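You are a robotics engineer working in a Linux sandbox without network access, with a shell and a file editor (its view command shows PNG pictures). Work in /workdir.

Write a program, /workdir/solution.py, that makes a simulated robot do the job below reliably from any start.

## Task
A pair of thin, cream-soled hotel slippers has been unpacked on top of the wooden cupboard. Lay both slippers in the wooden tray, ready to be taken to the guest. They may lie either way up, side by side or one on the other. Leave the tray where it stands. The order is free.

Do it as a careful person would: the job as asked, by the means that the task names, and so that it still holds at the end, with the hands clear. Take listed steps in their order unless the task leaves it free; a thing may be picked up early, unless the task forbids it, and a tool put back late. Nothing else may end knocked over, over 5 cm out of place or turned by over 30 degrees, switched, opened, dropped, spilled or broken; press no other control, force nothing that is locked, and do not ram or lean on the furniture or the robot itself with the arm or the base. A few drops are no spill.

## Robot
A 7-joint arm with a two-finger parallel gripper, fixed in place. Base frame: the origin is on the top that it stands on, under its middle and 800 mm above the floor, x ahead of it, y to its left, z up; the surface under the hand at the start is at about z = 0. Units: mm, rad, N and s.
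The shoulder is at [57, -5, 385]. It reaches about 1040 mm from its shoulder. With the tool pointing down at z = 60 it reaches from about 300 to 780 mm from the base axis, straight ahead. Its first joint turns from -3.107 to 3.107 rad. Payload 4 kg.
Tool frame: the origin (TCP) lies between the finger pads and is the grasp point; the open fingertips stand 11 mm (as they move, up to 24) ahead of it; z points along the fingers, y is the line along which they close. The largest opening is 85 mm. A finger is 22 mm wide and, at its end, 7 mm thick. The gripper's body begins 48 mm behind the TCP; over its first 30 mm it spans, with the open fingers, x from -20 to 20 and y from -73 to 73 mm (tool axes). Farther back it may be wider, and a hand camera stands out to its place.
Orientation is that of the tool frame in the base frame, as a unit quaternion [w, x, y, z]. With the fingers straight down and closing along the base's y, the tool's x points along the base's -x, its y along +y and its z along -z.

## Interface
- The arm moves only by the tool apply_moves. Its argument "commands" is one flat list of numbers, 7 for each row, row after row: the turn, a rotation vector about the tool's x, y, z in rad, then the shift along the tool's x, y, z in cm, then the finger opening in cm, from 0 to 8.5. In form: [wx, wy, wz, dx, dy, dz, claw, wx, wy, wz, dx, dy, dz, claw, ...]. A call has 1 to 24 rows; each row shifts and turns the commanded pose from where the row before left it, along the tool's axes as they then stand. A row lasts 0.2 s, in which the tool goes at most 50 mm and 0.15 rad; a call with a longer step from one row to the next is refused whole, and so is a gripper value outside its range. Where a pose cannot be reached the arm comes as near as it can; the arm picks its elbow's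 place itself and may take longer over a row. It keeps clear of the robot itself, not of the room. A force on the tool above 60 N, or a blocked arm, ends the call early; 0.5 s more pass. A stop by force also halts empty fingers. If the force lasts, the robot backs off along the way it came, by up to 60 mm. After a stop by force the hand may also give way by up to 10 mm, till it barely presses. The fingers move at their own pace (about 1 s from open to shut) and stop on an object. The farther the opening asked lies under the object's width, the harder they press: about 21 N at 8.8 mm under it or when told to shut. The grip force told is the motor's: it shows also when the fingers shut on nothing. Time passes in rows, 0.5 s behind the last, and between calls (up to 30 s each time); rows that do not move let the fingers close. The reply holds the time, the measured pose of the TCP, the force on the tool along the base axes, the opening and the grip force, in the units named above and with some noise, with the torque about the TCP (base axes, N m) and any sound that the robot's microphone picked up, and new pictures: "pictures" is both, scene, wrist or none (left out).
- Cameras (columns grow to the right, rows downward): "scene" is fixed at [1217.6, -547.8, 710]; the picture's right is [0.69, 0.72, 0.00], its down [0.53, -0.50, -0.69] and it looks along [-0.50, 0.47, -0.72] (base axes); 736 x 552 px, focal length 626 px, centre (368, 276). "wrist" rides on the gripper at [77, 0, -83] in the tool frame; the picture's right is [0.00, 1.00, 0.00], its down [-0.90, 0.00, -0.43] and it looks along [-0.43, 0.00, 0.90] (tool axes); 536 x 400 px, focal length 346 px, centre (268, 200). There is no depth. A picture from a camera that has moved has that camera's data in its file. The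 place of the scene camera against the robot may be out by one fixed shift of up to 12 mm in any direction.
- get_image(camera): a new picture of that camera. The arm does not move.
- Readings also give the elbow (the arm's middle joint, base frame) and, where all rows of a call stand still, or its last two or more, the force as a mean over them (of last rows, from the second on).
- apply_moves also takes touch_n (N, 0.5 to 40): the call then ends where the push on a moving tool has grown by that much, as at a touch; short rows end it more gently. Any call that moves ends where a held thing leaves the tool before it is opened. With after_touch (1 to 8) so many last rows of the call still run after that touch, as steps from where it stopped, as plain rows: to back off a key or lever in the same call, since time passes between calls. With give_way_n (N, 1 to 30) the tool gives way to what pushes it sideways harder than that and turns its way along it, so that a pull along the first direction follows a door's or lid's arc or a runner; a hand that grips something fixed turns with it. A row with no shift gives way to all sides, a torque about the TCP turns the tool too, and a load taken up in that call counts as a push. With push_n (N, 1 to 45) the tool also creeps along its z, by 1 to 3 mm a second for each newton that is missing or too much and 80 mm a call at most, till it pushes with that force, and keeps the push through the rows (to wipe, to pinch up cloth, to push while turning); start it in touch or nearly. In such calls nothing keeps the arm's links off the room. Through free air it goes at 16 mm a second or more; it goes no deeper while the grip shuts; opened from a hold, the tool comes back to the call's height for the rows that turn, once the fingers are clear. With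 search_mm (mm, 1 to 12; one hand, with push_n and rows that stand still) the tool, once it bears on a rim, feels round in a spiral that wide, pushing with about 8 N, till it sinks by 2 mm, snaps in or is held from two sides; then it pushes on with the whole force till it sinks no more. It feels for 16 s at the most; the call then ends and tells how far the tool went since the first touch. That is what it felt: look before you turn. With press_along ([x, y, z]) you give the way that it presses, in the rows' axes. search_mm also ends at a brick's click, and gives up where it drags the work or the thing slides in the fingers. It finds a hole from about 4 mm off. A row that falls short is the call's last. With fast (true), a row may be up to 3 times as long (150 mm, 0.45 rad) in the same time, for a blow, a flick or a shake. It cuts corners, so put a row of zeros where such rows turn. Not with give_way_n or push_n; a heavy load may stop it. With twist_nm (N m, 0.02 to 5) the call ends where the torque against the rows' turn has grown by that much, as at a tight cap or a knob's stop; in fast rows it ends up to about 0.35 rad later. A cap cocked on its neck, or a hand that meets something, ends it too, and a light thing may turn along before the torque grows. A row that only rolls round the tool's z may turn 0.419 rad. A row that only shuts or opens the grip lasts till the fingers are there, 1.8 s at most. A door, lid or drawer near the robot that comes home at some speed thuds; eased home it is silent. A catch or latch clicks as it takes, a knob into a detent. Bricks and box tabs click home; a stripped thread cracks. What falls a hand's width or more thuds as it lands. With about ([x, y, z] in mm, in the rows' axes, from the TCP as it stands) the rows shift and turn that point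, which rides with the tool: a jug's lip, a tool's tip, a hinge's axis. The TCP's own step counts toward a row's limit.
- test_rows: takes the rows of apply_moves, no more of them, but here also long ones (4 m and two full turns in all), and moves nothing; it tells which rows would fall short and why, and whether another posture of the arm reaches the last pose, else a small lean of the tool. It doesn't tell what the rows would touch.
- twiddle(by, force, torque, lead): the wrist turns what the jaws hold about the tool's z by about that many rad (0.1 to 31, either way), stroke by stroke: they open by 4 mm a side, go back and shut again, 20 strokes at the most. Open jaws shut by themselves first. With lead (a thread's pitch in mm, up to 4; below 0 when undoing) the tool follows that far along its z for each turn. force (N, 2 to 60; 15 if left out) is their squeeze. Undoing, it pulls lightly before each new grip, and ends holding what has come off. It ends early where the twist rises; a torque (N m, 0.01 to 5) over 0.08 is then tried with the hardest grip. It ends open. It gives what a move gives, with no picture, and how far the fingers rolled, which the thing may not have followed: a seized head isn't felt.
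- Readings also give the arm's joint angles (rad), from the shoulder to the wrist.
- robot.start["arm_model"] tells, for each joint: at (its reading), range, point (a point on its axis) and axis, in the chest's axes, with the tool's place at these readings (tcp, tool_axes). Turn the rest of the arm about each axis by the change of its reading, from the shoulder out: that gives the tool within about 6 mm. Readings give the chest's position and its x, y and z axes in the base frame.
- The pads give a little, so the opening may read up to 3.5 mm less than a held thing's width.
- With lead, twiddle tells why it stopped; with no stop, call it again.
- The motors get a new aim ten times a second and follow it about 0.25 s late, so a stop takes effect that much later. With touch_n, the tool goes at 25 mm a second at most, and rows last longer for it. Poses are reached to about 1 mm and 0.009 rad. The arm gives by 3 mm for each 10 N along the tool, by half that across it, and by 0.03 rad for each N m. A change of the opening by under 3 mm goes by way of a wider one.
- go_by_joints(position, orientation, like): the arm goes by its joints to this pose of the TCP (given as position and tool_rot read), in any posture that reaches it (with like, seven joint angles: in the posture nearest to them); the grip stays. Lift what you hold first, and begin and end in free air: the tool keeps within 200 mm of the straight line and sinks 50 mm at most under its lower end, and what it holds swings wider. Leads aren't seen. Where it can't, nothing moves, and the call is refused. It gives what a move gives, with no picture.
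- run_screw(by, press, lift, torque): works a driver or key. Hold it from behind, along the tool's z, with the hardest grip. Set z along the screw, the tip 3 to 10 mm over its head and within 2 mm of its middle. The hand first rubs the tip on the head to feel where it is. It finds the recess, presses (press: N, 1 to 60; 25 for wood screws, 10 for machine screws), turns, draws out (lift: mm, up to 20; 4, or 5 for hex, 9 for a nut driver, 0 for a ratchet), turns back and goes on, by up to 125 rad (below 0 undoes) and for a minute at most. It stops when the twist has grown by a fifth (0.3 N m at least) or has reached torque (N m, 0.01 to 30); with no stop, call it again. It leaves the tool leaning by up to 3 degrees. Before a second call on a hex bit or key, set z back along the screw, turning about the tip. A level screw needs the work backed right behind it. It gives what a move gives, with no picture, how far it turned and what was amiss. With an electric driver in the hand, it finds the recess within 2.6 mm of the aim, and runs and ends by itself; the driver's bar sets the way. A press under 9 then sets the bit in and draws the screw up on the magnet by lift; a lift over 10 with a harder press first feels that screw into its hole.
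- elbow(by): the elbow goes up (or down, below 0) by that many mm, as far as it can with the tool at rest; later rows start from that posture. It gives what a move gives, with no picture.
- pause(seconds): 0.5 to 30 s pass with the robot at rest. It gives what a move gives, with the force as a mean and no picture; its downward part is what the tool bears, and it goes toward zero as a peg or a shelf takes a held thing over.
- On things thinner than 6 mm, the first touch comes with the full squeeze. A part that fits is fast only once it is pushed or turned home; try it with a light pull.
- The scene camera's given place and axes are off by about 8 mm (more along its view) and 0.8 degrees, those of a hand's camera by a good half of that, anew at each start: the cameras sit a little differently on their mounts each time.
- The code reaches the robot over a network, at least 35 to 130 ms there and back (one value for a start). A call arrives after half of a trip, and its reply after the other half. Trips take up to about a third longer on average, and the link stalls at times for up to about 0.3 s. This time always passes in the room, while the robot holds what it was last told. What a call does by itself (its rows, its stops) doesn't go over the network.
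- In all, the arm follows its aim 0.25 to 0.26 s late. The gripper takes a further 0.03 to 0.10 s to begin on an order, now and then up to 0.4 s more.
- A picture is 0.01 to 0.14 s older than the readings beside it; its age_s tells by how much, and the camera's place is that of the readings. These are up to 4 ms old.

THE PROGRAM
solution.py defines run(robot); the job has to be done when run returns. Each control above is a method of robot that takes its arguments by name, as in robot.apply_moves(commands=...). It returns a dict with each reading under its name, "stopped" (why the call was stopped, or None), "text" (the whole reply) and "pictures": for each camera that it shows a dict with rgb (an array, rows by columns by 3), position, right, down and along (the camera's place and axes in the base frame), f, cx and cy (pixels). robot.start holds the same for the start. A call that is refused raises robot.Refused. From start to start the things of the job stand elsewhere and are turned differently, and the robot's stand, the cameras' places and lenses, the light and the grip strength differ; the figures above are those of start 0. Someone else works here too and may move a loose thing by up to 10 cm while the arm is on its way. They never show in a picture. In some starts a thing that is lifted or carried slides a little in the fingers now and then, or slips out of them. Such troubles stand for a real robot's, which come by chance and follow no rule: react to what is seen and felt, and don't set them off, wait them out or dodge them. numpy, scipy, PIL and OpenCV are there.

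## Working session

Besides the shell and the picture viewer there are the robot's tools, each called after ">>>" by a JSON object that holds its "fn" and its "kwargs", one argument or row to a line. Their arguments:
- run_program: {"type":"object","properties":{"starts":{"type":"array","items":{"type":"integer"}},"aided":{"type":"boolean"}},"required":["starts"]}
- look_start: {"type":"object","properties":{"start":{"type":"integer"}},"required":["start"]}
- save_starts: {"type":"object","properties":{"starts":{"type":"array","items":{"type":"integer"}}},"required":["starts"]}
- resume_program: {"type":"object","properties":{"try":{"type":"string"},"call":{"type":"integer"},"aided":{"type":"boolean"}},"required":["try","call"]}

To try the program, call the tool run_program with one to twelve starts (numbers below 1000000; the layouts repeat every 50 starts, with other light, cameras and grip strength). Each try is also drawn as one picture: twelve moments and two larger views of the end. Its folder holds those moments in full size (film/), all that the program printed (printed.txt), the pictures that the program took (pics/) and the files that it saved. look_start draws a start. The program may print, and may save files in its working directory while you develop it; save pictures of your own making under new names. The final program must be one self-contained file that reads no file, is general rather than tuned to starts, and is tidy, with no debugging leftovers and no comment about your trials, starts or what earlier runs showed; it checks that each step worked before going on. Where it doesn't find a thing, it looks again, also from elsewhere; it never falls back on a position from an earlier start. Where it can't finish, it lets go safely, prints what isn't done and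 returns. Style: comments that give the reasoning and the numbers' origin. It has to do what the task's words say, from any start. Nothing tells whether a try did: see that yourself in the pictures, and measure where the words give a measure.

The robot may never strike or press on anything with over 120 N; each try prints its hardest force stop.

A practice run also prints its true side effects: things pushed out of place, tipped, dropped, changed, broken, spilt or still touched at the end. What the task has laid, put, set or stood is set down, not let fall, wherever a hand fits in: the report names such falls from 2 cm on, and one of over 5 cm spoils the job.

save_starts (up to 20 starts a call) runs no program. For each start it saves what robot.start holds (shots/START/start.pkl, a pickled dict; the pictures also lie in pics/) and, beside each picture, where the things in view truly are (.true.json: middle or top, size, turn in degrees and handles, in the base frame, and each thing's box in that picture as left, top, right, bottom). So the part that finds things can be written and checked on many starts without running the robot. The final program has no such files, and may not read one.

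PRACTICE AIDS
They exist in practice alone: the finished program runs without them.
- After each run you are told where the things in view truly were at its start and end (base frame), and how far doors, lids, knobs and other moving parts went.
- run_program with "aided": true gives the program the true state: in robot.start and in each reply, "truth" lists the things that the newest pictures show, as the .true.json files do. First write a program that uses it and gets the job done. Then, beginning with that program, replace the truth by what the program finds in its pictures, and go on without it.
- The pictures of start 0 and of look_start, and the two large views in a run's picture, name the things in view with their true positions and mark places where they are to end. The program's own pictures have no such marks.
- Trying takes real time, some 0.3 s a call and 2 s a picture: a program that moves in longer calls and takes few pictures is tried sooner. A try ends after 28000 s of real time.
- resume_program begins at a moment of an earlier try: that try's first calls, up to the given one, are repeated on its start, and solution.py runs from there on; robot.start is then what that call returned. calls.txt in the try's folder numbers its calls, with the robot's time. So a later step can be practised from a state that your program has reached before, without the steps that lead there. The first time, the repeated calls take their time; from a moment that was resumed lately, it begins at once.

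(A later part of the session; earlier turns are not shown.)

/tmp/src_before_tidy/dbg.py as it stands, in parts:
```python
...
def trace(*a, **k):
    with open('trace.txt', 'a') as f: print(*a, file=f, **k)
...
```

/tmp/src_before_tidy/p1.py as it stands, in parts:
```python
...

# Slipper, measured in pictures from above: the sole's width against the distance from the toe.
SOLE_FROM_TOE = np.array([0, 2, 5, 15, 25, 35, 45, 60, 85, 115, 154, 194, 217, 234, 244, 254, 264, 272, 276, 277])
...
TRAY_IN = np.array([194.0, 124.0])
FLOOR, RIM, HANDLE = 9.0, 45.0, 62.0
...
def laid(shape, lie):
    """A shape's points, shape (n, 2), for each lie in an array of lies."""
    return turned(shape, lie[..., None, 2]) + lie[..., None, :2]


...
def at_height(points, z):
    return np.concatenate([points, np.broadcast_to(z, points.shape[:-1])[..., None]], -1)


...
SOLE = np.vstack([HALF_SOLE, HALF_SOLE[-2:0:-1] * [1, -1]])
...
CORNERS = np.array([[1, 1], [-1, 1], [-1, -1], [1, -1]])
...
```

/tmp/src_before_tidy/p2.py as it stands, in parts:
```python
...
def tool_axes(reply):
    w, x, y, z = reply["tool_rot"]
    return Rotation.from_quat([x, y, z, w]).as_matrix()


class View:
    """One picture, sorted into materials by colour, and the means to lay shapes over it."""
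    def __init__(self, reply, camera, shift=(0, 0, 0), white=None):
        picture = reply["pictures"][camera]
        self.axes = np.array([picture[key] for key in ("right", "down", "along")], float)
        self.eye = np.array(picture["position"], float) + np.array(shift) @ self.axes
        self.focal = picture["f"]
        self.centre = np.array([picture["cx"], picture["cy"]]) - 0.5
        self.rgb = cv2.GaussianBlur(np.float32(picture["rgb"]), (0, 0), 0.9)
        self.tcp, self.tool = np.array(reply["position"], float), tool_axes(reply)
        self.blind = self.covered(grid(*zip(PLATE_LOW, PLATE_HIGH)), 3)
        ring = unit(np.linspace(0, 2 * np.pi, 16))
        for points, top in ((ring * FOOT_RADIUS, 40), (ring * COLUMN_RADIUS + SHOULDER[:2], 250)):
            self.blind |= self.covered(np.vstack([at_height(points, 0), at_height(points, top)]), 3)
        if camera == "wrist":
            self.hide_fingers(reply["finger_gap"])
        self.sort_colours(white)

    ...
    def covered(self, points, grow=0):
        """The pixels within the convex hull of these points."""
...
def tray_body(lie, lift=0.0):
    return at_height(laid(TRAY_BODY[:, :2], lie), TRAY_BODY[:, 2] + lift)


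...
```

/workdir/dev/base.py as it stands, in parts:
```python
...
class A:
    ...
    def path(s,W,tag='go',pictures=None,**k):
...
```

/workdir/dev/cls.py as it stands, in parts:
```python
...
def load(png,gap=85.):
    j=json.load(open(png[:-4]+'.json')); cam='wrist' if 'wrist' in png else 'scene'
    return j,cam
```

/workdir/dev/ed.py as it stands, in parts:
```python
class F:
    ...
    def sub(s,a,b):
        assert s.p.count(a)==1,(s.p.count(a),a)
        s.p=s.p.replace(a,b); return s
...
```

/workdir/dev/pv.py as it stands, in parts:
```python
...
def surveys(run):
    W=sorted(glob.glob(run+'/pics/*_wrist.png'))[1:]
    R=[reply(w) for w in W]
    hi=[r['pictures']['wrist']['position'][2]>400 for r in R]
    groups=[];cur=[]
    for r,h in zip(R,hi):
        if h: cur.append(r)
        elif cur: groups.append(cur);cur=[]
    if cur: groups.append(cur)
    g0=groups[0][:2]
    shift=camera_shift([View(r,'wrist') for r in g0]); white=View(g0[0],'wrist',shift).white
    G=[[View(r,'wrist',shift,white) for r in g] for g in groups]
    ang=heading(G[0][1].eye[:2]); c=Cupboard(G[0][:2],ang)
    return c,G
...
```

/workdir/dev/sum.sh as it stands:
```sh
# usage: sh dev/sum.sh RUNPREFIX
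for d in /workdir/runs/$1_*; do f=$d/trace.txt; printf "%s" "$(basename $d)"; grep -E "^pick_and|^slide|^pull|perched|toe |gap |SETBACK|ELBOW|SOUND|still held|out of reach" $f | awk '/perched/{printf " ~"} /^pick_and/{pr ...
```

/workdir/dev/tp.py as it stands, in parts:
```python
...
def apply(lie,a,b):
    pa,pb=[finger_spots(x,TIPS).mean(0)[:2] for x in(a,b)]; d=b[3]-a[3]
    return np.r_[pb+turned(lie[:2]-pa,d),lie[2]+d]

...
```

```bash
cd /workdir && ls runs/037_start200 runs/037_start200/film | head -40; cat > dev/ds.py <<'E'
import json,sys,glob,re,os,pickle
from PIL import Image
exec(open('/workdir/src/p1.py').read()+open('/workdir/src/p2.py').read()+open('/workdir/src/p3.py').read())
np.set_printoptions(precision=2,suppress=True,linewidth=220)
CAM=np.array([[0,1,0],[-.9026,0,-.4305],[-.4305,0,.9026]])
def reply(png,gap=85.):
    j=json.load(open(png[:-4]+'.json')); cam='wrist' if 'wrist' in png else 'scene'
    j['rgb']=np.array(Image.open(png).convert('RGB'))
    r={'pictures':{cam:j},'finger_gap':gap,'position':[0,0,0],'tool_rot':[1,0,0,0]}
    if cam=='wrist':
        A=np.array([j[k] for k in('right','down','along')]); T=Rotation.from_matrix(A.T@CAM)
        x,y,z,w=T.as_quat(); r['tool_rot']=[w,x,y,z]; r['position']=np.array(j['position'])-T.apply([77,0,-83])
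    return r
def first_layout(d):
    f=d+'/trace.txt'
    if not os.path.exists(f): return None
    for l in open(f):
        if l.startswith('t ') and ' tray ' in l:
            L=[np.array(m.split(),float)*[1,1,np.pi/180] for m in re.findall(r'\(([^)]*)\)',l)]
            return L[0],L[1:]
E
cat > dev/c2.py <<'E'
exec(open('dev/ds.py').read())
rows=[]
seen=set()
for d in sorted(glob.glob('runs/0[123][0-9]_*'))[::-1]:
    n=d.split('start')[1]
    L=first_layout(d)
    if d.endswith('037_start205'): L=(np.array([850,12,np.radians(21)]),[np.array([308,69,3.2]),np.array([312,-78,0])])
    if L is None or n in seen or len(L[1])!=2: continue
    P=sorted(glob.glob(d+'/pics/*_wrist.png'))[1:3]
    if len(P)<2: continue
    seen.add(n)
    v0=View(reply(P[0]),'wrist'); v1=View(reply(P[1]),'wrist',white=v0.white)
    tray,S=L
    def ab(v,m):
        l=np.log(v.rgb[m&~v.blind]+2); return np.c_[l[:,1]-l[:,0]-v0.white[0],l[:,2]-l[:,1]-v0.white[1]]
    tm=v1.covered(at_height(laid(CORNERS*TRAY_IN*.95,tray),FLOOR))
    t=ab(v1,tm)
    sm=sum(v0.covered(at_height(laid(SOLE*.8,s),10)) for s in S)>0; sm&=~v0.covered(tray_body(tray),4)
    s=ab(v0,sm)
    c0=ab(v0,v0.cupboard); c1=ab(v1,v1.cupboard&~v1.covered(tray_body(tray),4))
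    if len(t)==0 or len(s)==0: continue
    rows.append((v1.wood[tm&~v1.blind].mean(),d[5:],np.array(v0.white),np.median(t,0),np.median(s,0),np.median(c0,0),np.median(c1,0),v1.pale[tm].mean(),v1.cupboard[tm].mean(),v0.cream[sm&~v0.blind].mean()))
for r in sorted(rows,key=first): print('%.2f %-13s'%r[:2],'white',r[2],'tray',r[3],'slip',r[4],'cup0',r[5],'cup1',r[6],'pale %.2f cup %.2f cream %.2f'%r[7:])
E
python3 dev/c2.py
```

```text
runs/037_start200:
calls.txt
film
film.png
pics
printed.txt
s01.jpg
s02.jpg
s03.jpg
s04.jpg
s05.jpg
solution.py
trace.txt

runs/037_start200/film:
00_0s.png
01_19s.png
02_30s.png
03_44s.png
04_61s.png
05_84s.png
06_98s.png
07_123s.png
08_140s.png
09_159s.png
10_188s.png
11_211s.png
0.59 037_start205  white [-0.09 -0.27] tray [-0.22 -0.36] slip [-0.   -0.05] cup0 [-0.38 -0.11] cup1 [-0.35 -0.1 ] pale 0.00 cup 0.00 cream 0.98
0.98 032_start216  white [-0.05 -0.21] tray [-0.27 -0.33] slip [ 0.   -0.01] cup0 [-0.42 -0.12] cup1 [-0.41 -0.1 ] pale 0.00 cup 0.00 cream 0.99
0.99 022_start147  white [-0.03 -0.19] tray [-0.28 -0.34] slip [ 0. -0.] cup0 [-0.41 -0.08] cup1 [-0.43 -0.1 ] pale 0.00 cup 0.00 cream 1.00
0.99 031_start206  white [ 0.01 -0.15] tray [-0.27 -0.33] slip [ 0.   -0.01] cup0 [-0.4  -0.09] cup1 [-0.4  -0.08] pale 0.00 cup 0.00 cream 1.00
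0.99 024_start133  white [-0.03 -0.19] tray [-0.27 -0.32] slip [ 0. -0.] cup0 [-0.41 -0.09] cup1 [-0.4  -0.09] pale 0.00 cup 0.00 cream 1.00
1.00 024_start148  white [-0.08 -0.27] tray [-0.25 -0.35] slip [ 0.   -0.01] cup0 [-0.44 -0.15] cup1 [-0.38 -0.08] pale 0.00 cup 0.00 cream 1.00
1.00 032_start247  white [-0.   -0.18] tray [-0.27 -0.32] slip [ 0.   -0.01] cup0 [-0.39 -0.08] cup1 [-0.39 -0.08] pale 0.00 cup 0.00 cream 1.00
1.00 036_start207  white [ 0.   -0.18] tray [-0.27 -0.31] slip [ 0. -0.] cup0 [-0.41 -0.09] cup1 [-0.35 -0.03] pale 0.00 cup 0.00 cream 1.00
1.00 033_start276  white [-0.02 -0.18] tray [-0.27 -0.33] slip [-0.   -0.01] cup0 [-0.41 -0.09] cup1 [-0.4  -0.08] pale 0.00 cup 0.00 cream 1.00
1.00 033_start261  white [-0.04 -0.22] tray [-0.28 -0.34] slip [ 0. -0.] cup0 [-0.43 -0.12] cup1 [-0.4  -0.08] pale 0.00 cup 0.00 cream 1.00
1.00 037_start223  white [ 0.02 -0.13] tray [-0.27 -0.33] slip [ 0. -0.] cup0 [-0.42 -0.1 ] cup1 [-0.39 -0.06] pale 0.00 cup 0.00 cream 1.00
1.00 023_start130  white [ 0.   -0.19] tray [-0.28 -0.35] slip [ 0.   -0.01] cup0 [-0.42 -0.11] cup1 [-0.4  -0.08] pale 0.00 cup 0.00 cream 1.00
1.00 024_start143  white [-0.   -0.24] tray [-0.26 -0.35] slip [-0.   -0.02] cup0 [-0.4 -0.1] cup1 [-0.37 -0.08] pale 0.00 cup 0.00 cream 1.00
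1.00 036_start231  white [ 0.01 -0.17] tray [-0.26 -0.32] slip [ 0. -0.] cup0 [-0.4  -0.09] cup1 [-0.33 -0.02] pale 0.00 cup 0.00 cream 1.00
1.00 025_start237  white [-0.03 -0.19] tray [-0.28 -0.34] slip [ 0. -0.] cup0 [-0.42 -0.11] cup1 [-0.4  -0.08] pale 0.00 cup 0.00 cream 1.00
1.00 023_start128  white [ 0.02 -0.17] tray [-0.27 -0.33] slip [-0. -0.] cup0 [-0.41 -0.09] cup1 [-0.4  -0.07] pale 0.00 cup 0.00 cream 1.00
1.00 023_start126  white [-0.08 -0.22] tray [-0.28 -0.35] slip [ 0.   -0.01] cup0 [-0.41 -0.1 ] cup1 [-0.4  -0.09] pale 0.00 cup 0.00 cream 1.00
1.00 033_start287  white [-0.05 -0.25] tray [-0.28 -0.36] slip [ 0.   -0.01] cup0 [-0.44 -0.14] cup1 [-0.41 -0.09] pale 0.00 cup 0.00 cream 1.00
1.00 023_start131  white [-0.03 -0.18] tray [-0.28 -0.34] slip [ 0. -0.] cup0 [-0.42 -0.11] cup1 [-0.35 -0.03] pale 0.00 cup 0.00 cream 1.00
1.00 035_start208  white [-0.06 -0.24] tray [-0.28 -0.34] slip [-0.   -0.02] cup0 [-0.42 -0.12] cup1 [-0.4  -0.08] pale 0.00 cup 0.00 cream 1.00
1.00 036_start219  white [-0.06 -0.19] tray [-0.27 -0.35] slip [ 0.   -0.01] cup0 [-0.42 -0.11] cup1 [-0.4  -0.09] pale 0.00 cup 0.00 cream 1.00
1.00 037_start222  white [-0.04 -0.23] tray [-0.27 -0.34] slip [ 0.   -0.01] cup0 [-0.41 -0.1 ] cup1 [-0.39 -0.06] pale 0.00 cup 0.00 cream 1.00
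1.00 037_start220  white [-0.  -0.2] tray [-0.26 -0.33] slip [ 0.   -0.01] cup0 [-0.42 -0.11] cup1 [-0.38 -0.08] pale 0.00 cup 0.00 cream 1.00
1.00 037_start218  white [-0.03 -0.17] tray [-0.27 -0.32] slip [ 0. -0.] cup0 [-0.41 -0.08] cup1 [-0.4  -0.07] pale 0.00 cup 0.00 cream 1.00
1.00 037_start213  white [-0.01 -0.21] tray [-0.27 -0.33] slip [-0. -0.] cup0 [-0.4  -0.09] cup1 [-0.37 -0.05] pale 0.00 cup 0.00 cream 1.00
1.00 037_start212  white [ 0.02 -0.16] tray [-0.27 -0.32] slip [ 0.   -0.01] cup0 [-0.4  -0.09] cup1 [-0.38 -0.07] pale 0.00 cup 0.00 cream 1.00
1.00 037_start211  white [-0.02 -0.21] tray [-0.27 -0.35] slip [ 0. -0.] cup0 [-0.43 -0.12] cup1 [-0.39 -0.07] pale 0.00 cup 0.00 cream 1.00
1.00 037_start203  white [-0.03 -0.19] tray [-0.27 -0.33] slip [ 0. -0.] cup0 [-0.41 -0.09] cup1 [-0.37 -0.07] pale 0.00 cup 0.00 cream 1.00
1.00 037_start202  white [-0.04 -0.26] tray [-0.28 -0.34] slip [ 0. -0.] cup0 [-0.41 -0.11] cup1 [-0.4 -0.1] pale 0.00 cup 0.00 cream 1.00
1.00 037_start201  white [-0.01 -0.18] tray [-0.27 -0.35] slip [-0.   -0.01] cup0 [-0.41 -0.09] cup1 [-0.39 -0.07] pale 0.00 cup 0.00 cream 1.00
1.00 037_start200  white [-0.02 -0.12] tray [-0.28 -0.36] slip [ 0.   -0.03] cup0 [-0.42 -0.11] cup1 [-0.39 -0.09] pale 0.00 cup 0.00 cream 1.00
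1.00 036_start257  white [-0.06 -0.21] tray [-0.27 -0.33] slip [ 0. -0.] cup0 [-0.4 -0.1] cup1 [-0.37 -0.05] pale 0.00 cup 0.00 cream 1.00
1.00 036_start241  white [ 0.04 -0.15] tray [-0.27 -0.34] slip [ 0.   -0.01] cup0 [-0.42 -0.09] cup1 [-0.38 -0.07] pale 0.00 cup 0.00 cream 1.00
1.00 036_start234  white [-0.05 -0.17] tray [-0.28 -0.36] slip [ 0.   -0.01] cup0 [-0.41 -0.1 ] cup1 [-0.4  -0.07] pale 0.00 cup 0.00 cream 1.00
1.00 036_start224  white [-0.07 -0.23] tray [-0.28 -0.35] slip [ 0.   -0.01] cup0 [-0.41 -0.11] cup1 [-0.4 -0.1] pale 0.00 cup 0.00 cream 1.00
1.00 036_start210  white [-0.04 -0.2 ] tray [-0.27 -0.33] slip [ 0.   -0.01] cup0 [-0.39 -0.1 ] cup1 [-0.4 -0.1] pale 0.00 cup 0.00 cream 1.00
1.00 035_start284  white [-0.04 -0.22] tray [-0.26 -0.33] slip [ 0.   -0.01] cup0 [-0.4 -0.1] cup1 [-0.4  -0.07] pale 0.00 cup 0.00 cream 1.00
1.00 035_start240  white [-0.05 -0.26] tray [-0.27 -0.34] slip [ 0.   -0.01] cup0 [-0.4  -0.09] cup1 [-0.35 -0.03] pale 0.00 cup 0.00 cream 0.99
1.00 035_start236  white [-0.03 -0.11] tray [-0.27 -0.37] slip [ 0.01 -0.05] cup0 [-0.42 -0.16] cup1 [-0.42 -0.16] pale 0.00 cup 0.00 cream 1.00
1.00 033_start293  white [ 0.   -0.11] tray [-0.27 -0.34] slip [ 0.   -0.01] cup0 [-0.42 -0.1 ] cup1 [-0.39 -0.08] pale 0.00 cup 0.00 cream 1.00
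1.00 033_start283  white [ 0.01 -0.17] tray [-0.28 -0.34] slip [ 0. -0.] cup0 [-0.41 -0.09] cup1 [-0.4  -0.09] pale 0.00 cup 0.00 cream 1.00
1.00 033_start273  white [-0.07 -0.25] tray [-0.28 -0.35] slip [ 0. -0.] cup0 [-0.44 -0.13] cup1 [-0.4  -0.07] pale 0.00 cup 0.00 cream 1.00
1.00 033_start268  white [-0.   -0.22] tray [-0.27 -0.32] slip [-0. -0.] cup0 [-0.4  -0.08] cup1 [-0.39 -0.07] pale 0.00 cup 0.00 cream 1.00
1.00 033_start253  white [-0.   -0.26] tray [-0.29 -0.38] slip [ 0. -0.] cup0 [-0.44 -0.13] cup1 [-0.42 -0.12] pale 0.00 cup 0.00 cream 1.00
1.00 033_start252  white [-0.06 -0.23] tray [-0.28 -0.34] slip [ 0. -0.] cup0 [-0.41 -0.11] cup1 [-0.4 -0.1] pale 0.00 cup 0.00 cream 1.00
1.00 033_start228  white [-0.03 -0.19] tray [-0.27 -0.33] slip [ 0.   -0.01] cup0 [-0.41 -0.09] cup1 [-0.39 -0.06] pale 0.00 cup 0.00 cream 1.00
1.00 033_start217  white [ 0.03 -0.13] tray [-0.27 -0.33] slip [ 0.   -0.01] cup0 [-0.41 -0.09] cup1 [-0.4  -0.07] pale 0.00 cup 0.00 cream 1.00
1.00 032_start244  white [ 0.09 -0.09] tray [-0.26 -0.32] slip [ 0.   -0.01] cup0 [-0.4  -0.09] cup1 [-0.36 -0.08] pale 0.00 cup 0.00 cream 1.00
1.00 032_start229  white [-0.02 -0.23] tray [-0.27 -0.36] slip [ 0.   -0.01] cup0 [-0.41 -0.12] cup1 [-0.4 -0.1] pale 0.00 cup 0.00 cream 1.00
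1.00 032_start227  white [ 0.   -0.16] tray [-0.27 -0.33] slip [ 0.   -0.01] cup0 [-0.41 -0.11] cup1 [-0.38 -0.09] pale 0.00 cup 0.00 cream 1.00
1.00 032_start221  white [-0.02 -0.22] tray [-0.27 -0.34] slip [-0.   -0.01] cup0 [-0.41 -0.11] cup1 [-0.36 -0.05] pale 0.00 cup 0.00 cream 1.00
1.00 032_start215  white [-0.02 -0.23] tray [-0.27 -0.34] slip [ 0.   -0.01] cup0 [-0.42 -0.12] cup1 [-0.4  -0.09] pale 0.00 cup 0.00 cream 1.00
1.00 032_start214  white [-0.03 -0.16] tray [-0.27 -0.34] slip [ 0.   -0.02] cup0 [-0.4  -0.09] cup1 [-0.33 -0.01] pale 0.00 cup 0.00 cream 1.00
1.00 028_start209  white [-0.06 -0.29] tray [-0.27 -0.36] slip [ 0. -0.] cup0 [-0.42 -0.13] cup1 [-0.4  -0.09] pale 0.00 cup 0.00 cream 1.00
1.00 026_start245  white [-0.07 -0.22] tray [-0.28 -0.34] slip [ 0. -0.] cup0 [-0.4  -0.09] cup1 [-0.35 -0.02] pale 0.00 cup 0.00 cream 1.00
1.00 026_start242  white [-0.04 -0.2 ] tray [-0.28 -0.34] slip [ 0. -0.] cup0 [-0.42 -0.1 ] cup1 [-0.35 -0.01] pale 0.00 cup 0.00 cream 1.00
1.00 026_start235  white [-0.   -0.15] tray [-0.27 -0.32] slip [ 0.   -0.01] cup0 [-0.41 -0.09] cup1 [-0.38 -0.08] pale 0.00 cup 0.00 cream 1.00
1.00 026_start225  white [-0.04 -0.22] tray [-0.27 -0.35] slip [ 0. -0.] cup0 [-0.43 -0.12] cup1 [-0.4 -0.1] pale 0.00 cup 0.00 cream 1.00
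1.00 024_start149  white [ 0.01 -0.24] tray [-0.28 -0.37] slip [ 0. -0.] cup0 [-0.41 -0.11] cup1 [-0.4 -0.1] pale 0.00 cup 0.00 cream 1.00
1.00 024_start146  white [-0.02 -0.16] tray [-0.27 -0.32] slip [ 0. -0.] cup0 [-0.41 -0.1 ] cup1 [-0.38 -0.07] pale 0.00 cup 0.00 cream 1.00
1.00 024_start145  white [ 0.01 -0.16] tray [-0.27 -0.33] slip [ 0. -0.] cup0 [-0.41 -0.09] cup1 [-0.34 -0.01] pale 0.00 cup 0.00 cream 1.00
1.00 024_start144  white [-0.03 -0.18] tray [-0.27 -0.33] slip [ 0.   -0.01] cup0 [-0.4 -0.1] cup1 [-0.39 -0.09] pale 0.00 cup 0.00 cream 1.00
1.00 024_start142  white [-0.01 -0.19] tray [-0.27 -0.33] slip [ 0. -0.] cup0 [-0.42 -0.1 ] cup1 [-0.33 -0.  ] pale 0.00 cup 0.00 cream 1.00
1.00 024_start139  white [-0.02 -0.24] tray [-0.27 -0.35] slip [ 0. -0.] cup0 [-0.42 -0.11] cup1 [-0.37 -0.07] pale 0.00 cup 0.00 cream 1.00
1.00 024_start138  white [-0.04 -0.25] tray [-0.27 -0.35] slip [ 0. -0.] cup0 [-0.42 -0.1 ] cup1 [-0.39 -0.08] pale 0.00 cup 0.00 cream 1.00
1.00 024_start137  white [-0.02 -0.21] tray [-0.27 -0.33] slip [ 0.   -0.01] cup0 [-0.41 -0.1 ] cup1 [-0.39 -0.06] pale 0.00 cup 0.00 cream 1.00
1.00 024_start135  white [ 0.01 -0.16] tray [-0.28 -0.33] slip [ 0.   -0.01] cup0 [-0.41 -0.1 ] cup1 [-0.39 -0.09] pale 0.00 cup 0.00 cream 1.00
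1.00 023_start163  white [-0.05 -0.21] tray [-0.29 -0.36] slip [ 0.   -0.01] cup0 [-0.43 -0.12] cup1 [-0.39 -0.06] pale 0.00 cup 0.00 cream 1.00
1.00 023_start132  white [-0.02 -0.18] tray [-0.27 -0.34] slip [ 0.   -0.01] cup0 [-0.43 -0.12] cup1 [-0.4 -0.1] pale 0.00 cup 0.00 cream 1.00
1.00 023_start127  white [-0.03 -0.22] tray [-0.27 -0.33] slip [ 0. -0.] cup0 [-0.41 -0.1 ] cup1 [-0.37 -0.05] pale 0.00 cup 0.00 cream 1.00
1.00 023_start125  white [ 0.02 -0.15] tray [-0.27 -0.34] slip [ 0. -0.] cup0 [-0.43 -0.1 ] cup1 [-0.38 -0.07] pale 0.00 cup 0.00 cream 1.00
1.00 023_start122  white [-0.03 -0.19] tray [-0.28 -0.34] slip [ 0. -0.] cup0 [-0.42 -0.11] cup1 [-0.39 -0.07] pale 0.00 cup 0.00 cream 1.00
1.00 023_start120  white [-0.04 -0.19] tray [-0.28 -0.35] slip [ 0.   -0.01] cup0 [-0.41 -0.1 ] cup1 [-0.38 -0.08] pale 0.00 cup 0.00 cream 1.00
1.00 023_start119  white [-0.02 -0.15] tray [-0.27 -0.33] slip [ 0. -0.] cup0 [-0.42 -0.1 ] cup1 [-0.38 -0.08] pale 0.00 cup 0.00 cream 1.00
1.00 023_start118  white [-0.07 -0.26] tray [-0.26 -0.34] slip [ 0.   -0.01] cup0 [-0.43 -0.12] cup1 [-0.38 -0.07] pale 0.00 cup 0.00 cream 1.00
1.00 022_start117  white [-0.01 -0.22] tray [-0.29 -0.38] slip [ 0.   -0.02] cup0 [-0.42 -0.12] cup1 [-0.42 -0.12] pale 0.00 cup 0.00 cream 1.00
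1.00 022_start114  white [-0.02 -0.15] tray [-0.28 -0.34] slip [ 0.   -0.01] cup0 [-0.42 -0.1 ] cup1 [-0.34 -0.01] pale 0.00 cup 0.00 cream 1.00
1.00 022_start113  white [-0.1  -0.27] tray [-0.27 -0.36] slip [-0.   -0.01] cup0 [-0.41 -0.11] cup1 [-0.39 -0.07] pale 0.00 cup 0.00 cream 1.00
1.00 022_start111  white [-0.08 -0.26] tray [-0.27 -0.33] slip [ 0. -0.] cup0 [-0.41 -0.11] cup1 [-0.38 -0.06] pale 0.00 cup 0.00 cream 1.00
1.00 022_start109  white [-0.02 -0.18] tray [-0.28 -0.35] slip [ 0. -0.] cup0 [-0.44 -0.11] cup1 [-0.41 -0.07] pale 0.00 cup 0.00 cream 1.00
1.00 022_start107  white [-0.09 -0.22] tray [-0.27 -0.34] slip [ 0.   -0.01] cup0 [-0.41 -0.11] cup1 [-0.36 -0.04] pale 0.00 cup 0.00 cream 1.00
1.00 022_start105  white [ 0.01 -0.17] tray [-0.28 -0.36] slip [-0.   -0.01] cup0 [-0.42 -0.1 ] cup1 [-0.41 -0.09] pale 0.00 cup 0.00 cream 1.00
1.00 022_start104  white [ 0.  -0.2] tray [-0.28 -0.34] slip [ 0.   -0.01] cup0 [-0.41 -0.1 ] cup1 [-0.37 -0.06] pale 0.00 cup 0.00 cream 1.00
1.00 022_start103  white [-0.03 -0.27] tray [-0.27 -0.35] slip [ 0.   -0.01] cup0 [-0.42 -0.12] cup1 [-0.38 -0.08] pale 0.00 cup 0.00 cream 1.00
1.00 022_start102  white [-0.06 -0.17] tray [-0.28 -0.34] slip [ 0.   -0.01] cup0 [-0.43 -0.11] cup1 [-0.41 -0.09] pale 0.00 cup 0.00 cream 1.00
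1.00 022_start101  white [-0.02 -0.19] tray [-0.28 -0.34] slip [ 0. -0.] cup0 [-0.41 -0.1 ] cup1 [-0.38 -0.05] pale 0.00 cup 0.00 cream 1.00
```

```bash
cd /workdir && cat > dev/c3.py <<'E'
exec(open('dev/ds.py').read())
tiles=[]
for d in ['037_start205','032_start216','024_start148','036_start231','035_start236']:
    P=sorted(glob.glob('runs/'+d+'/pics/*_wrist.png'))[1:]
    w=View(reply(P[0]),'wrist').white
    row=[]
    for p in P[:4]+['runs/'+d+'/pics/000_scene.png']:
        v=View(reply(p),'wrist',white=w) if 'wrist' in p else View(reply(p),'scene')
        l=np.log(v.rgb[~v.blind]+2); a=l[:,1]-l[:,0]-v.white[0]; b=l[:,2]-l[:,1]-v.white[1]
        f=lambda a,b:(np.clip((a+.6)*400,0,319).astype(int),np.clip((.2-b)*300,0,299).astype(int))
        x,y=f(a,b); H=np.zeros((300,320)); np.add.at(H,(y,x),1)
        im=cv2.applyColorMap(np.uint8(np.clip(np.log1p(H)/6*255,0,255)),cv2.COLORMAP_TURBO)
        for (a0,b0,a1,b1) in [(-.19+.6*.0,0,-.19-.6*.8,-.8),(-.11-.28*.17,-.17,-.11-.28*.8,-.8),(-.14,.2,-.14,-.22),(-.14,-.22,.2,-.22)]:
            cv2.line(im,tuple(map(int,f(np.array(a0),np.array(b0)))),tuple(map(int,f(np.array(a1),np.array(b1)))),(255,255,255))
        cv2.putText(im,d[9:]+p[-14:-4],(5,290),0,.45,(255,255,255)); im[:,0]=255; im[0]=255; row.append(im)
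    tiles.append(np.hstack(row))
cv2.imwrite('m0.png',np.vstack(tiles))
E
python3 dev/c3.py
```

```text
(no output)
```

View /workdir/m0.png

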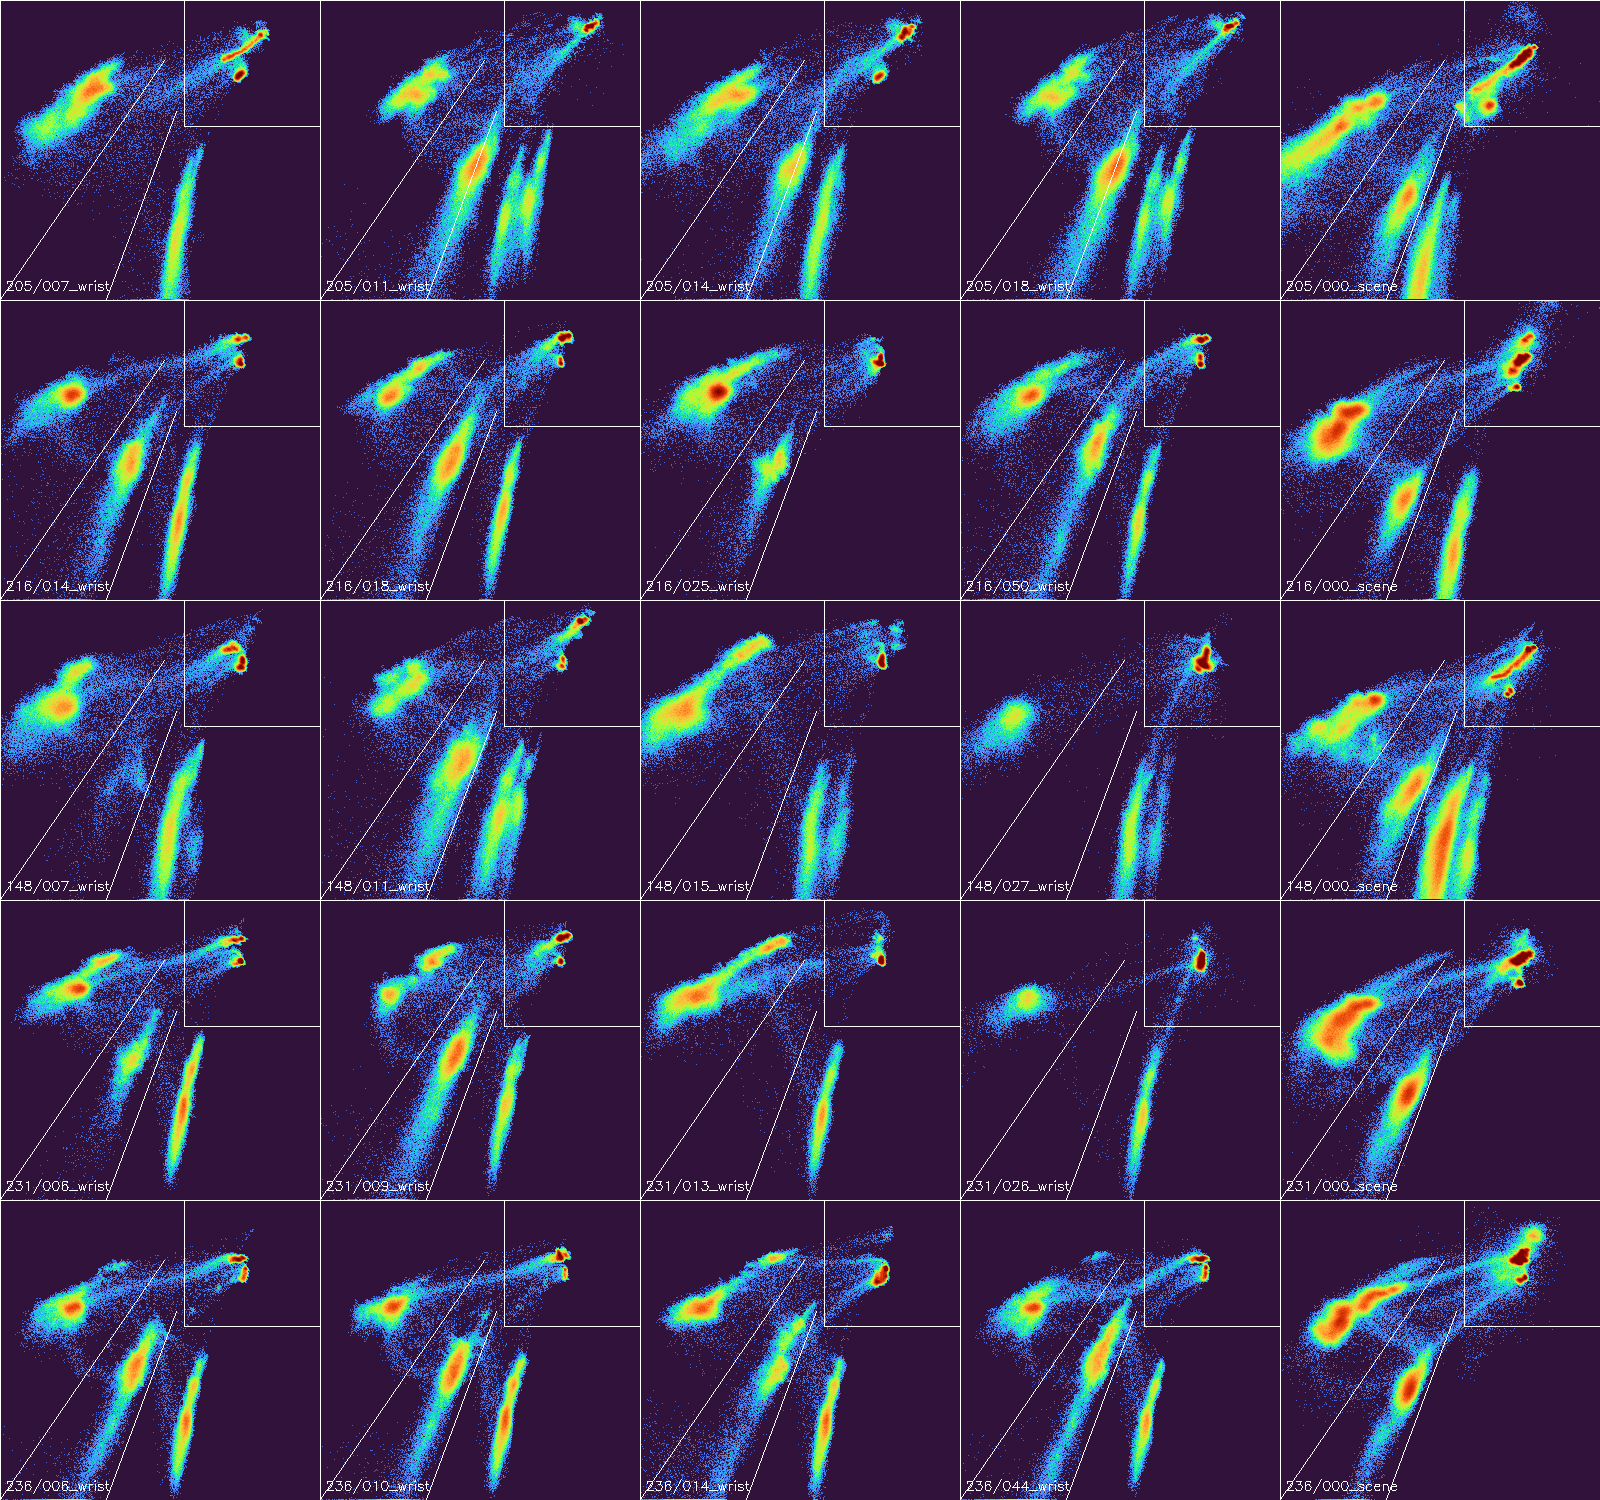

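```bash
cd /workdir && cp src/p2.py /tmp/p2_old.py && python3 - <<'E'
import sys; sys.path.insert(0,'dev')
from ed import F
with F('p2') as f:
    f.sub('''            pale = (a > -0.17) & (b > -0.33) & ~self.blind
            pale &= self.rgb[..., 1] > np.median(self.rgb[..., 1])
            white = (np.median(a[pale]), np.median(b[pale])) if pale.sum() > 500 else (-0.02, -0.16)
''','''            # In a wide view the wall and the slippers are the least brown tenth of the brighter half, and more.
            pale = (self.rgb[..., 1] >= np.median(self.rgb[..., 1][~self.blind])) & ~self.blind
            pale &= a + b > np.percentile((a + b)[pale], 90) - 0.25
            white = np.median(a[pale]), np.median(b[pale])
''')
    f.sub('''        self.wood = (a - 0.6 * b >= -0.19) & (a - 0.28 * b < -0.11) & (b < -0.17) & ~self.blind
''','''        # Lamps of different colours shift tray and carpet by half the gap between them, so the
        # line between the two is drawn where the fewest pixels are.
        brown, tone = (a - 0.6 * b >= -0.19) & (b < -0.17) & ~self.blind, a - 0.28 * b
        counts = ndimage.gaussian_filter1d(np.float32(np.histogram(tone[brown], 60, (-0.24, 0.06))[0]), 2)
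        self.wood = brown & (tone < -0.1475 + 0.005 * np.argmin(counts[18:42]))
''')
E
cat > dev/c4.py <<'E'
exec(open('dev/ds.py').read())
from multiprocessing import Pool
O={}; exec(open('src/p1.py').read()+open('/tmp/p2_old.py').read(),O)
def one(d):
    P=sorted(glob.glob(d+'/pics/*_wrist.png'))[1:]; S=sorted(glob.glob(d+'/pics/*_scene.png'))[:2]
    if not P: return []
    out=[]; wn=wo=None
    for p in P[:8]+S:
        cam='wrist' if 'wrist' in p else 'scene'
        r=reply(p); n=View(r,cam,white=wn if cam=='wrist' else None); o=O['View'](r,cam,white=wo if cam=='wrist' else None)
        first=wn is None or cam=='scene'
        if wn is None: wn,wo=n.white,o.white
        out.append((p,first,np.array(n.white)-o.white,[((getattr(n,k)&~getattr(o,k)).mean()*100,(~getattr(n,k)&getattr(o,k)).mean()*100) for k in('wood','cupboard','pale','cream')]))
    return out
D={}
for d in sorted(glob.glob('runs/0[23][0-9]_*')):
    if first_layout(d) or d.endswith('205'): D[d.split('start')[1]]=d
R=sum(Pool(4).map(one,list(D.values())),[])
print(len(R))
for r in sorted([r for r in R if r[1]],key=lambda r:-np.abs(r[2]).max())[:8]: print(r[0],r[2])
for i,k in enumerate(('wood','cupboard','pale','cream')):
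    for j in (0,1):
        print(k,'+-'[j],[(r[0][5:-4].replace('/pics/',' '),round(float(r[3][i][j]),1)) for r in sorted(R,key=lambda r:-r[3][i][j])[:7]])
E
nproc; time python3 dev/c4.py
```

```text
2
857
runs/037_start205/pics/007_wrist.png [-0.   -0.01]
runs/037_start205/pics/000_scene.png [0. 0.]
runs/037_start200/pics/007_wrist.png [ 0. -0.]
runs/032_start244/pics/012_wrist.png [0. 0.]
runs/033_start293/pics/013_wrist.png [ 0. -0.]
runs/032_start214/pics/000_scene.png [0. 0.]
runs/032_start214/pics/046_scene.png [0. 0.]
runs/024_start148/pics/007_wrist.png [ 0. -0.]
wood + [('037_start205 018_wrist', 15.5), ('037_start205 021_wrist', 14.6), ('037_start205 011_wrist', 13.0), ('037_start205 014_wrist', 6.0), ('036_start241 051_wrist', 2.3), ('037_start220 011_wrist', 1.0), ('037_start213 053_wrist', 0.9)]
wood - [('023_start163 051_wrist', 0.2), ('022_start101 050_wrist', 0.2), ('023_start163 010_wrist', 0.2), ('024_start144 017_wrist', 0.1), ('023_start122 047_wrist', 0.1), ('024_start138 052_wrist', 0.1), ('023_start122 014_wrist', 0.1)]
cupboard + [('037_start205 014_wrist', 0.0), ('037_start200 051_wrist', 0.0), ('037_start205 025_wrist', 0.0), ('037_start205 018_wrist', 0.0), ('037_start205 007_wrist', 0.0), ('037_start205 011_wrist', 0.0), ('037_start200 043_wrist', 0.0)]
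cupboard - [('036_start234 000_scene', 0.0), ('022_start117 000_scene', 0.0), ('036_start234 012_scene', 0.0), ('032_start244 012_wrist', 0.0), ('032_start244 055_wrist', 0.0), ('037_start205 011_wrist', 0.0), ('022_start117 011_scene', 0.0)]
pale + [('037_start205 021_wrist', 0.1), ('037_start205 011_wrist', 0.0), ('037_start205 018_wrist', 0.0), ('037_start205 014_wrist', 0.0), ('037_start205 007_wrist', 0.0), ('037_start205 025_wrist', 0.0), ('036_start234 011_wrist', 0.0)]
pale - [('037_start205 000_scene', 0.1), ('036_start241 051_wrist', 0.0), ('032_start214 000_scene', 0.0), ('036_start241 011_wrist', 0.0), ('037_start200 051_wrist', 0.0), ('032_start214 046_scene', 0.0), ('036_start234 037_wrist', 0.0)]
cream + [('037_start205 021_wrist', 0.1), ('037_start205 011_wrist', 0.0), ('024_start143 055_wrist', 0.0), ('037_start205 018_wrist', 0.0), ('022_start114 052_wrist', 0.0), ('037_start205 014_wrist', 0.0), ('024_start143 011_scene', 0.0)]
cream - [('037_start205 000_scene', 0.0), ('037_start220 011_wrist', 0.0), ('036_start241 051_wrist', 0.0), ('032_start221 039_wrist', 0.0), ('036_start234 037_wrist', 0.0), ('037_start201 038_wrist', 0.0), ('032_start244 064_wrist', 0.0)]
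real	0m28.715s
user	0m52.707s
sys	0m2.299s
```

```bash
cd /workdir && cat > dev/c5.py <<'E'
exec(open('dev/ds.py').read())
def draw(v):
    im=np.uint8(255*(v.rgb/255)**.7).copy()
    for m,c in((v.cupboard,(255,0,0)),(v.wood,(0,255,0)),(v.pale,(0,160,255)),(v.cream,(255,255,255)),(v.blind,(0,0,120))): im[m]=im[m]*.6+np.array(c)*.4
    return cv2.resize(im,(536,400))
T=[]
for s in sys.argv[1:]:
    d,n=s.split(':'); d='runs/'+d
    w=View(reply(sorted(glob.glob(d+'/pics/*_wrist.png'))[1]),'wrist').white
    p=d+'/pics/'+n+'.png'
    T.append(draw(View(reply(p),'wrist',white=w) if 'wrist' in p else View(reply(p),'scene')))
while len(T)%3: T.append(T[0]*0)
cv2.imwrite('m0.png',np.vstack([np.hstack(T[r:r+3]) for r in range(0,len(T),3)])[:,:,::-1])
E
python3 dev/c5.py 037_start205:011_wrist 037_start205:014_wrist 037_start205:021_wrist 037_start205:000_scene 036_start241:051_wrist 037_start220:011_wrist 037_start213:053_wrist 024_start148:000_scene 024_start148:011_wrist
```

```text
(no output)
```

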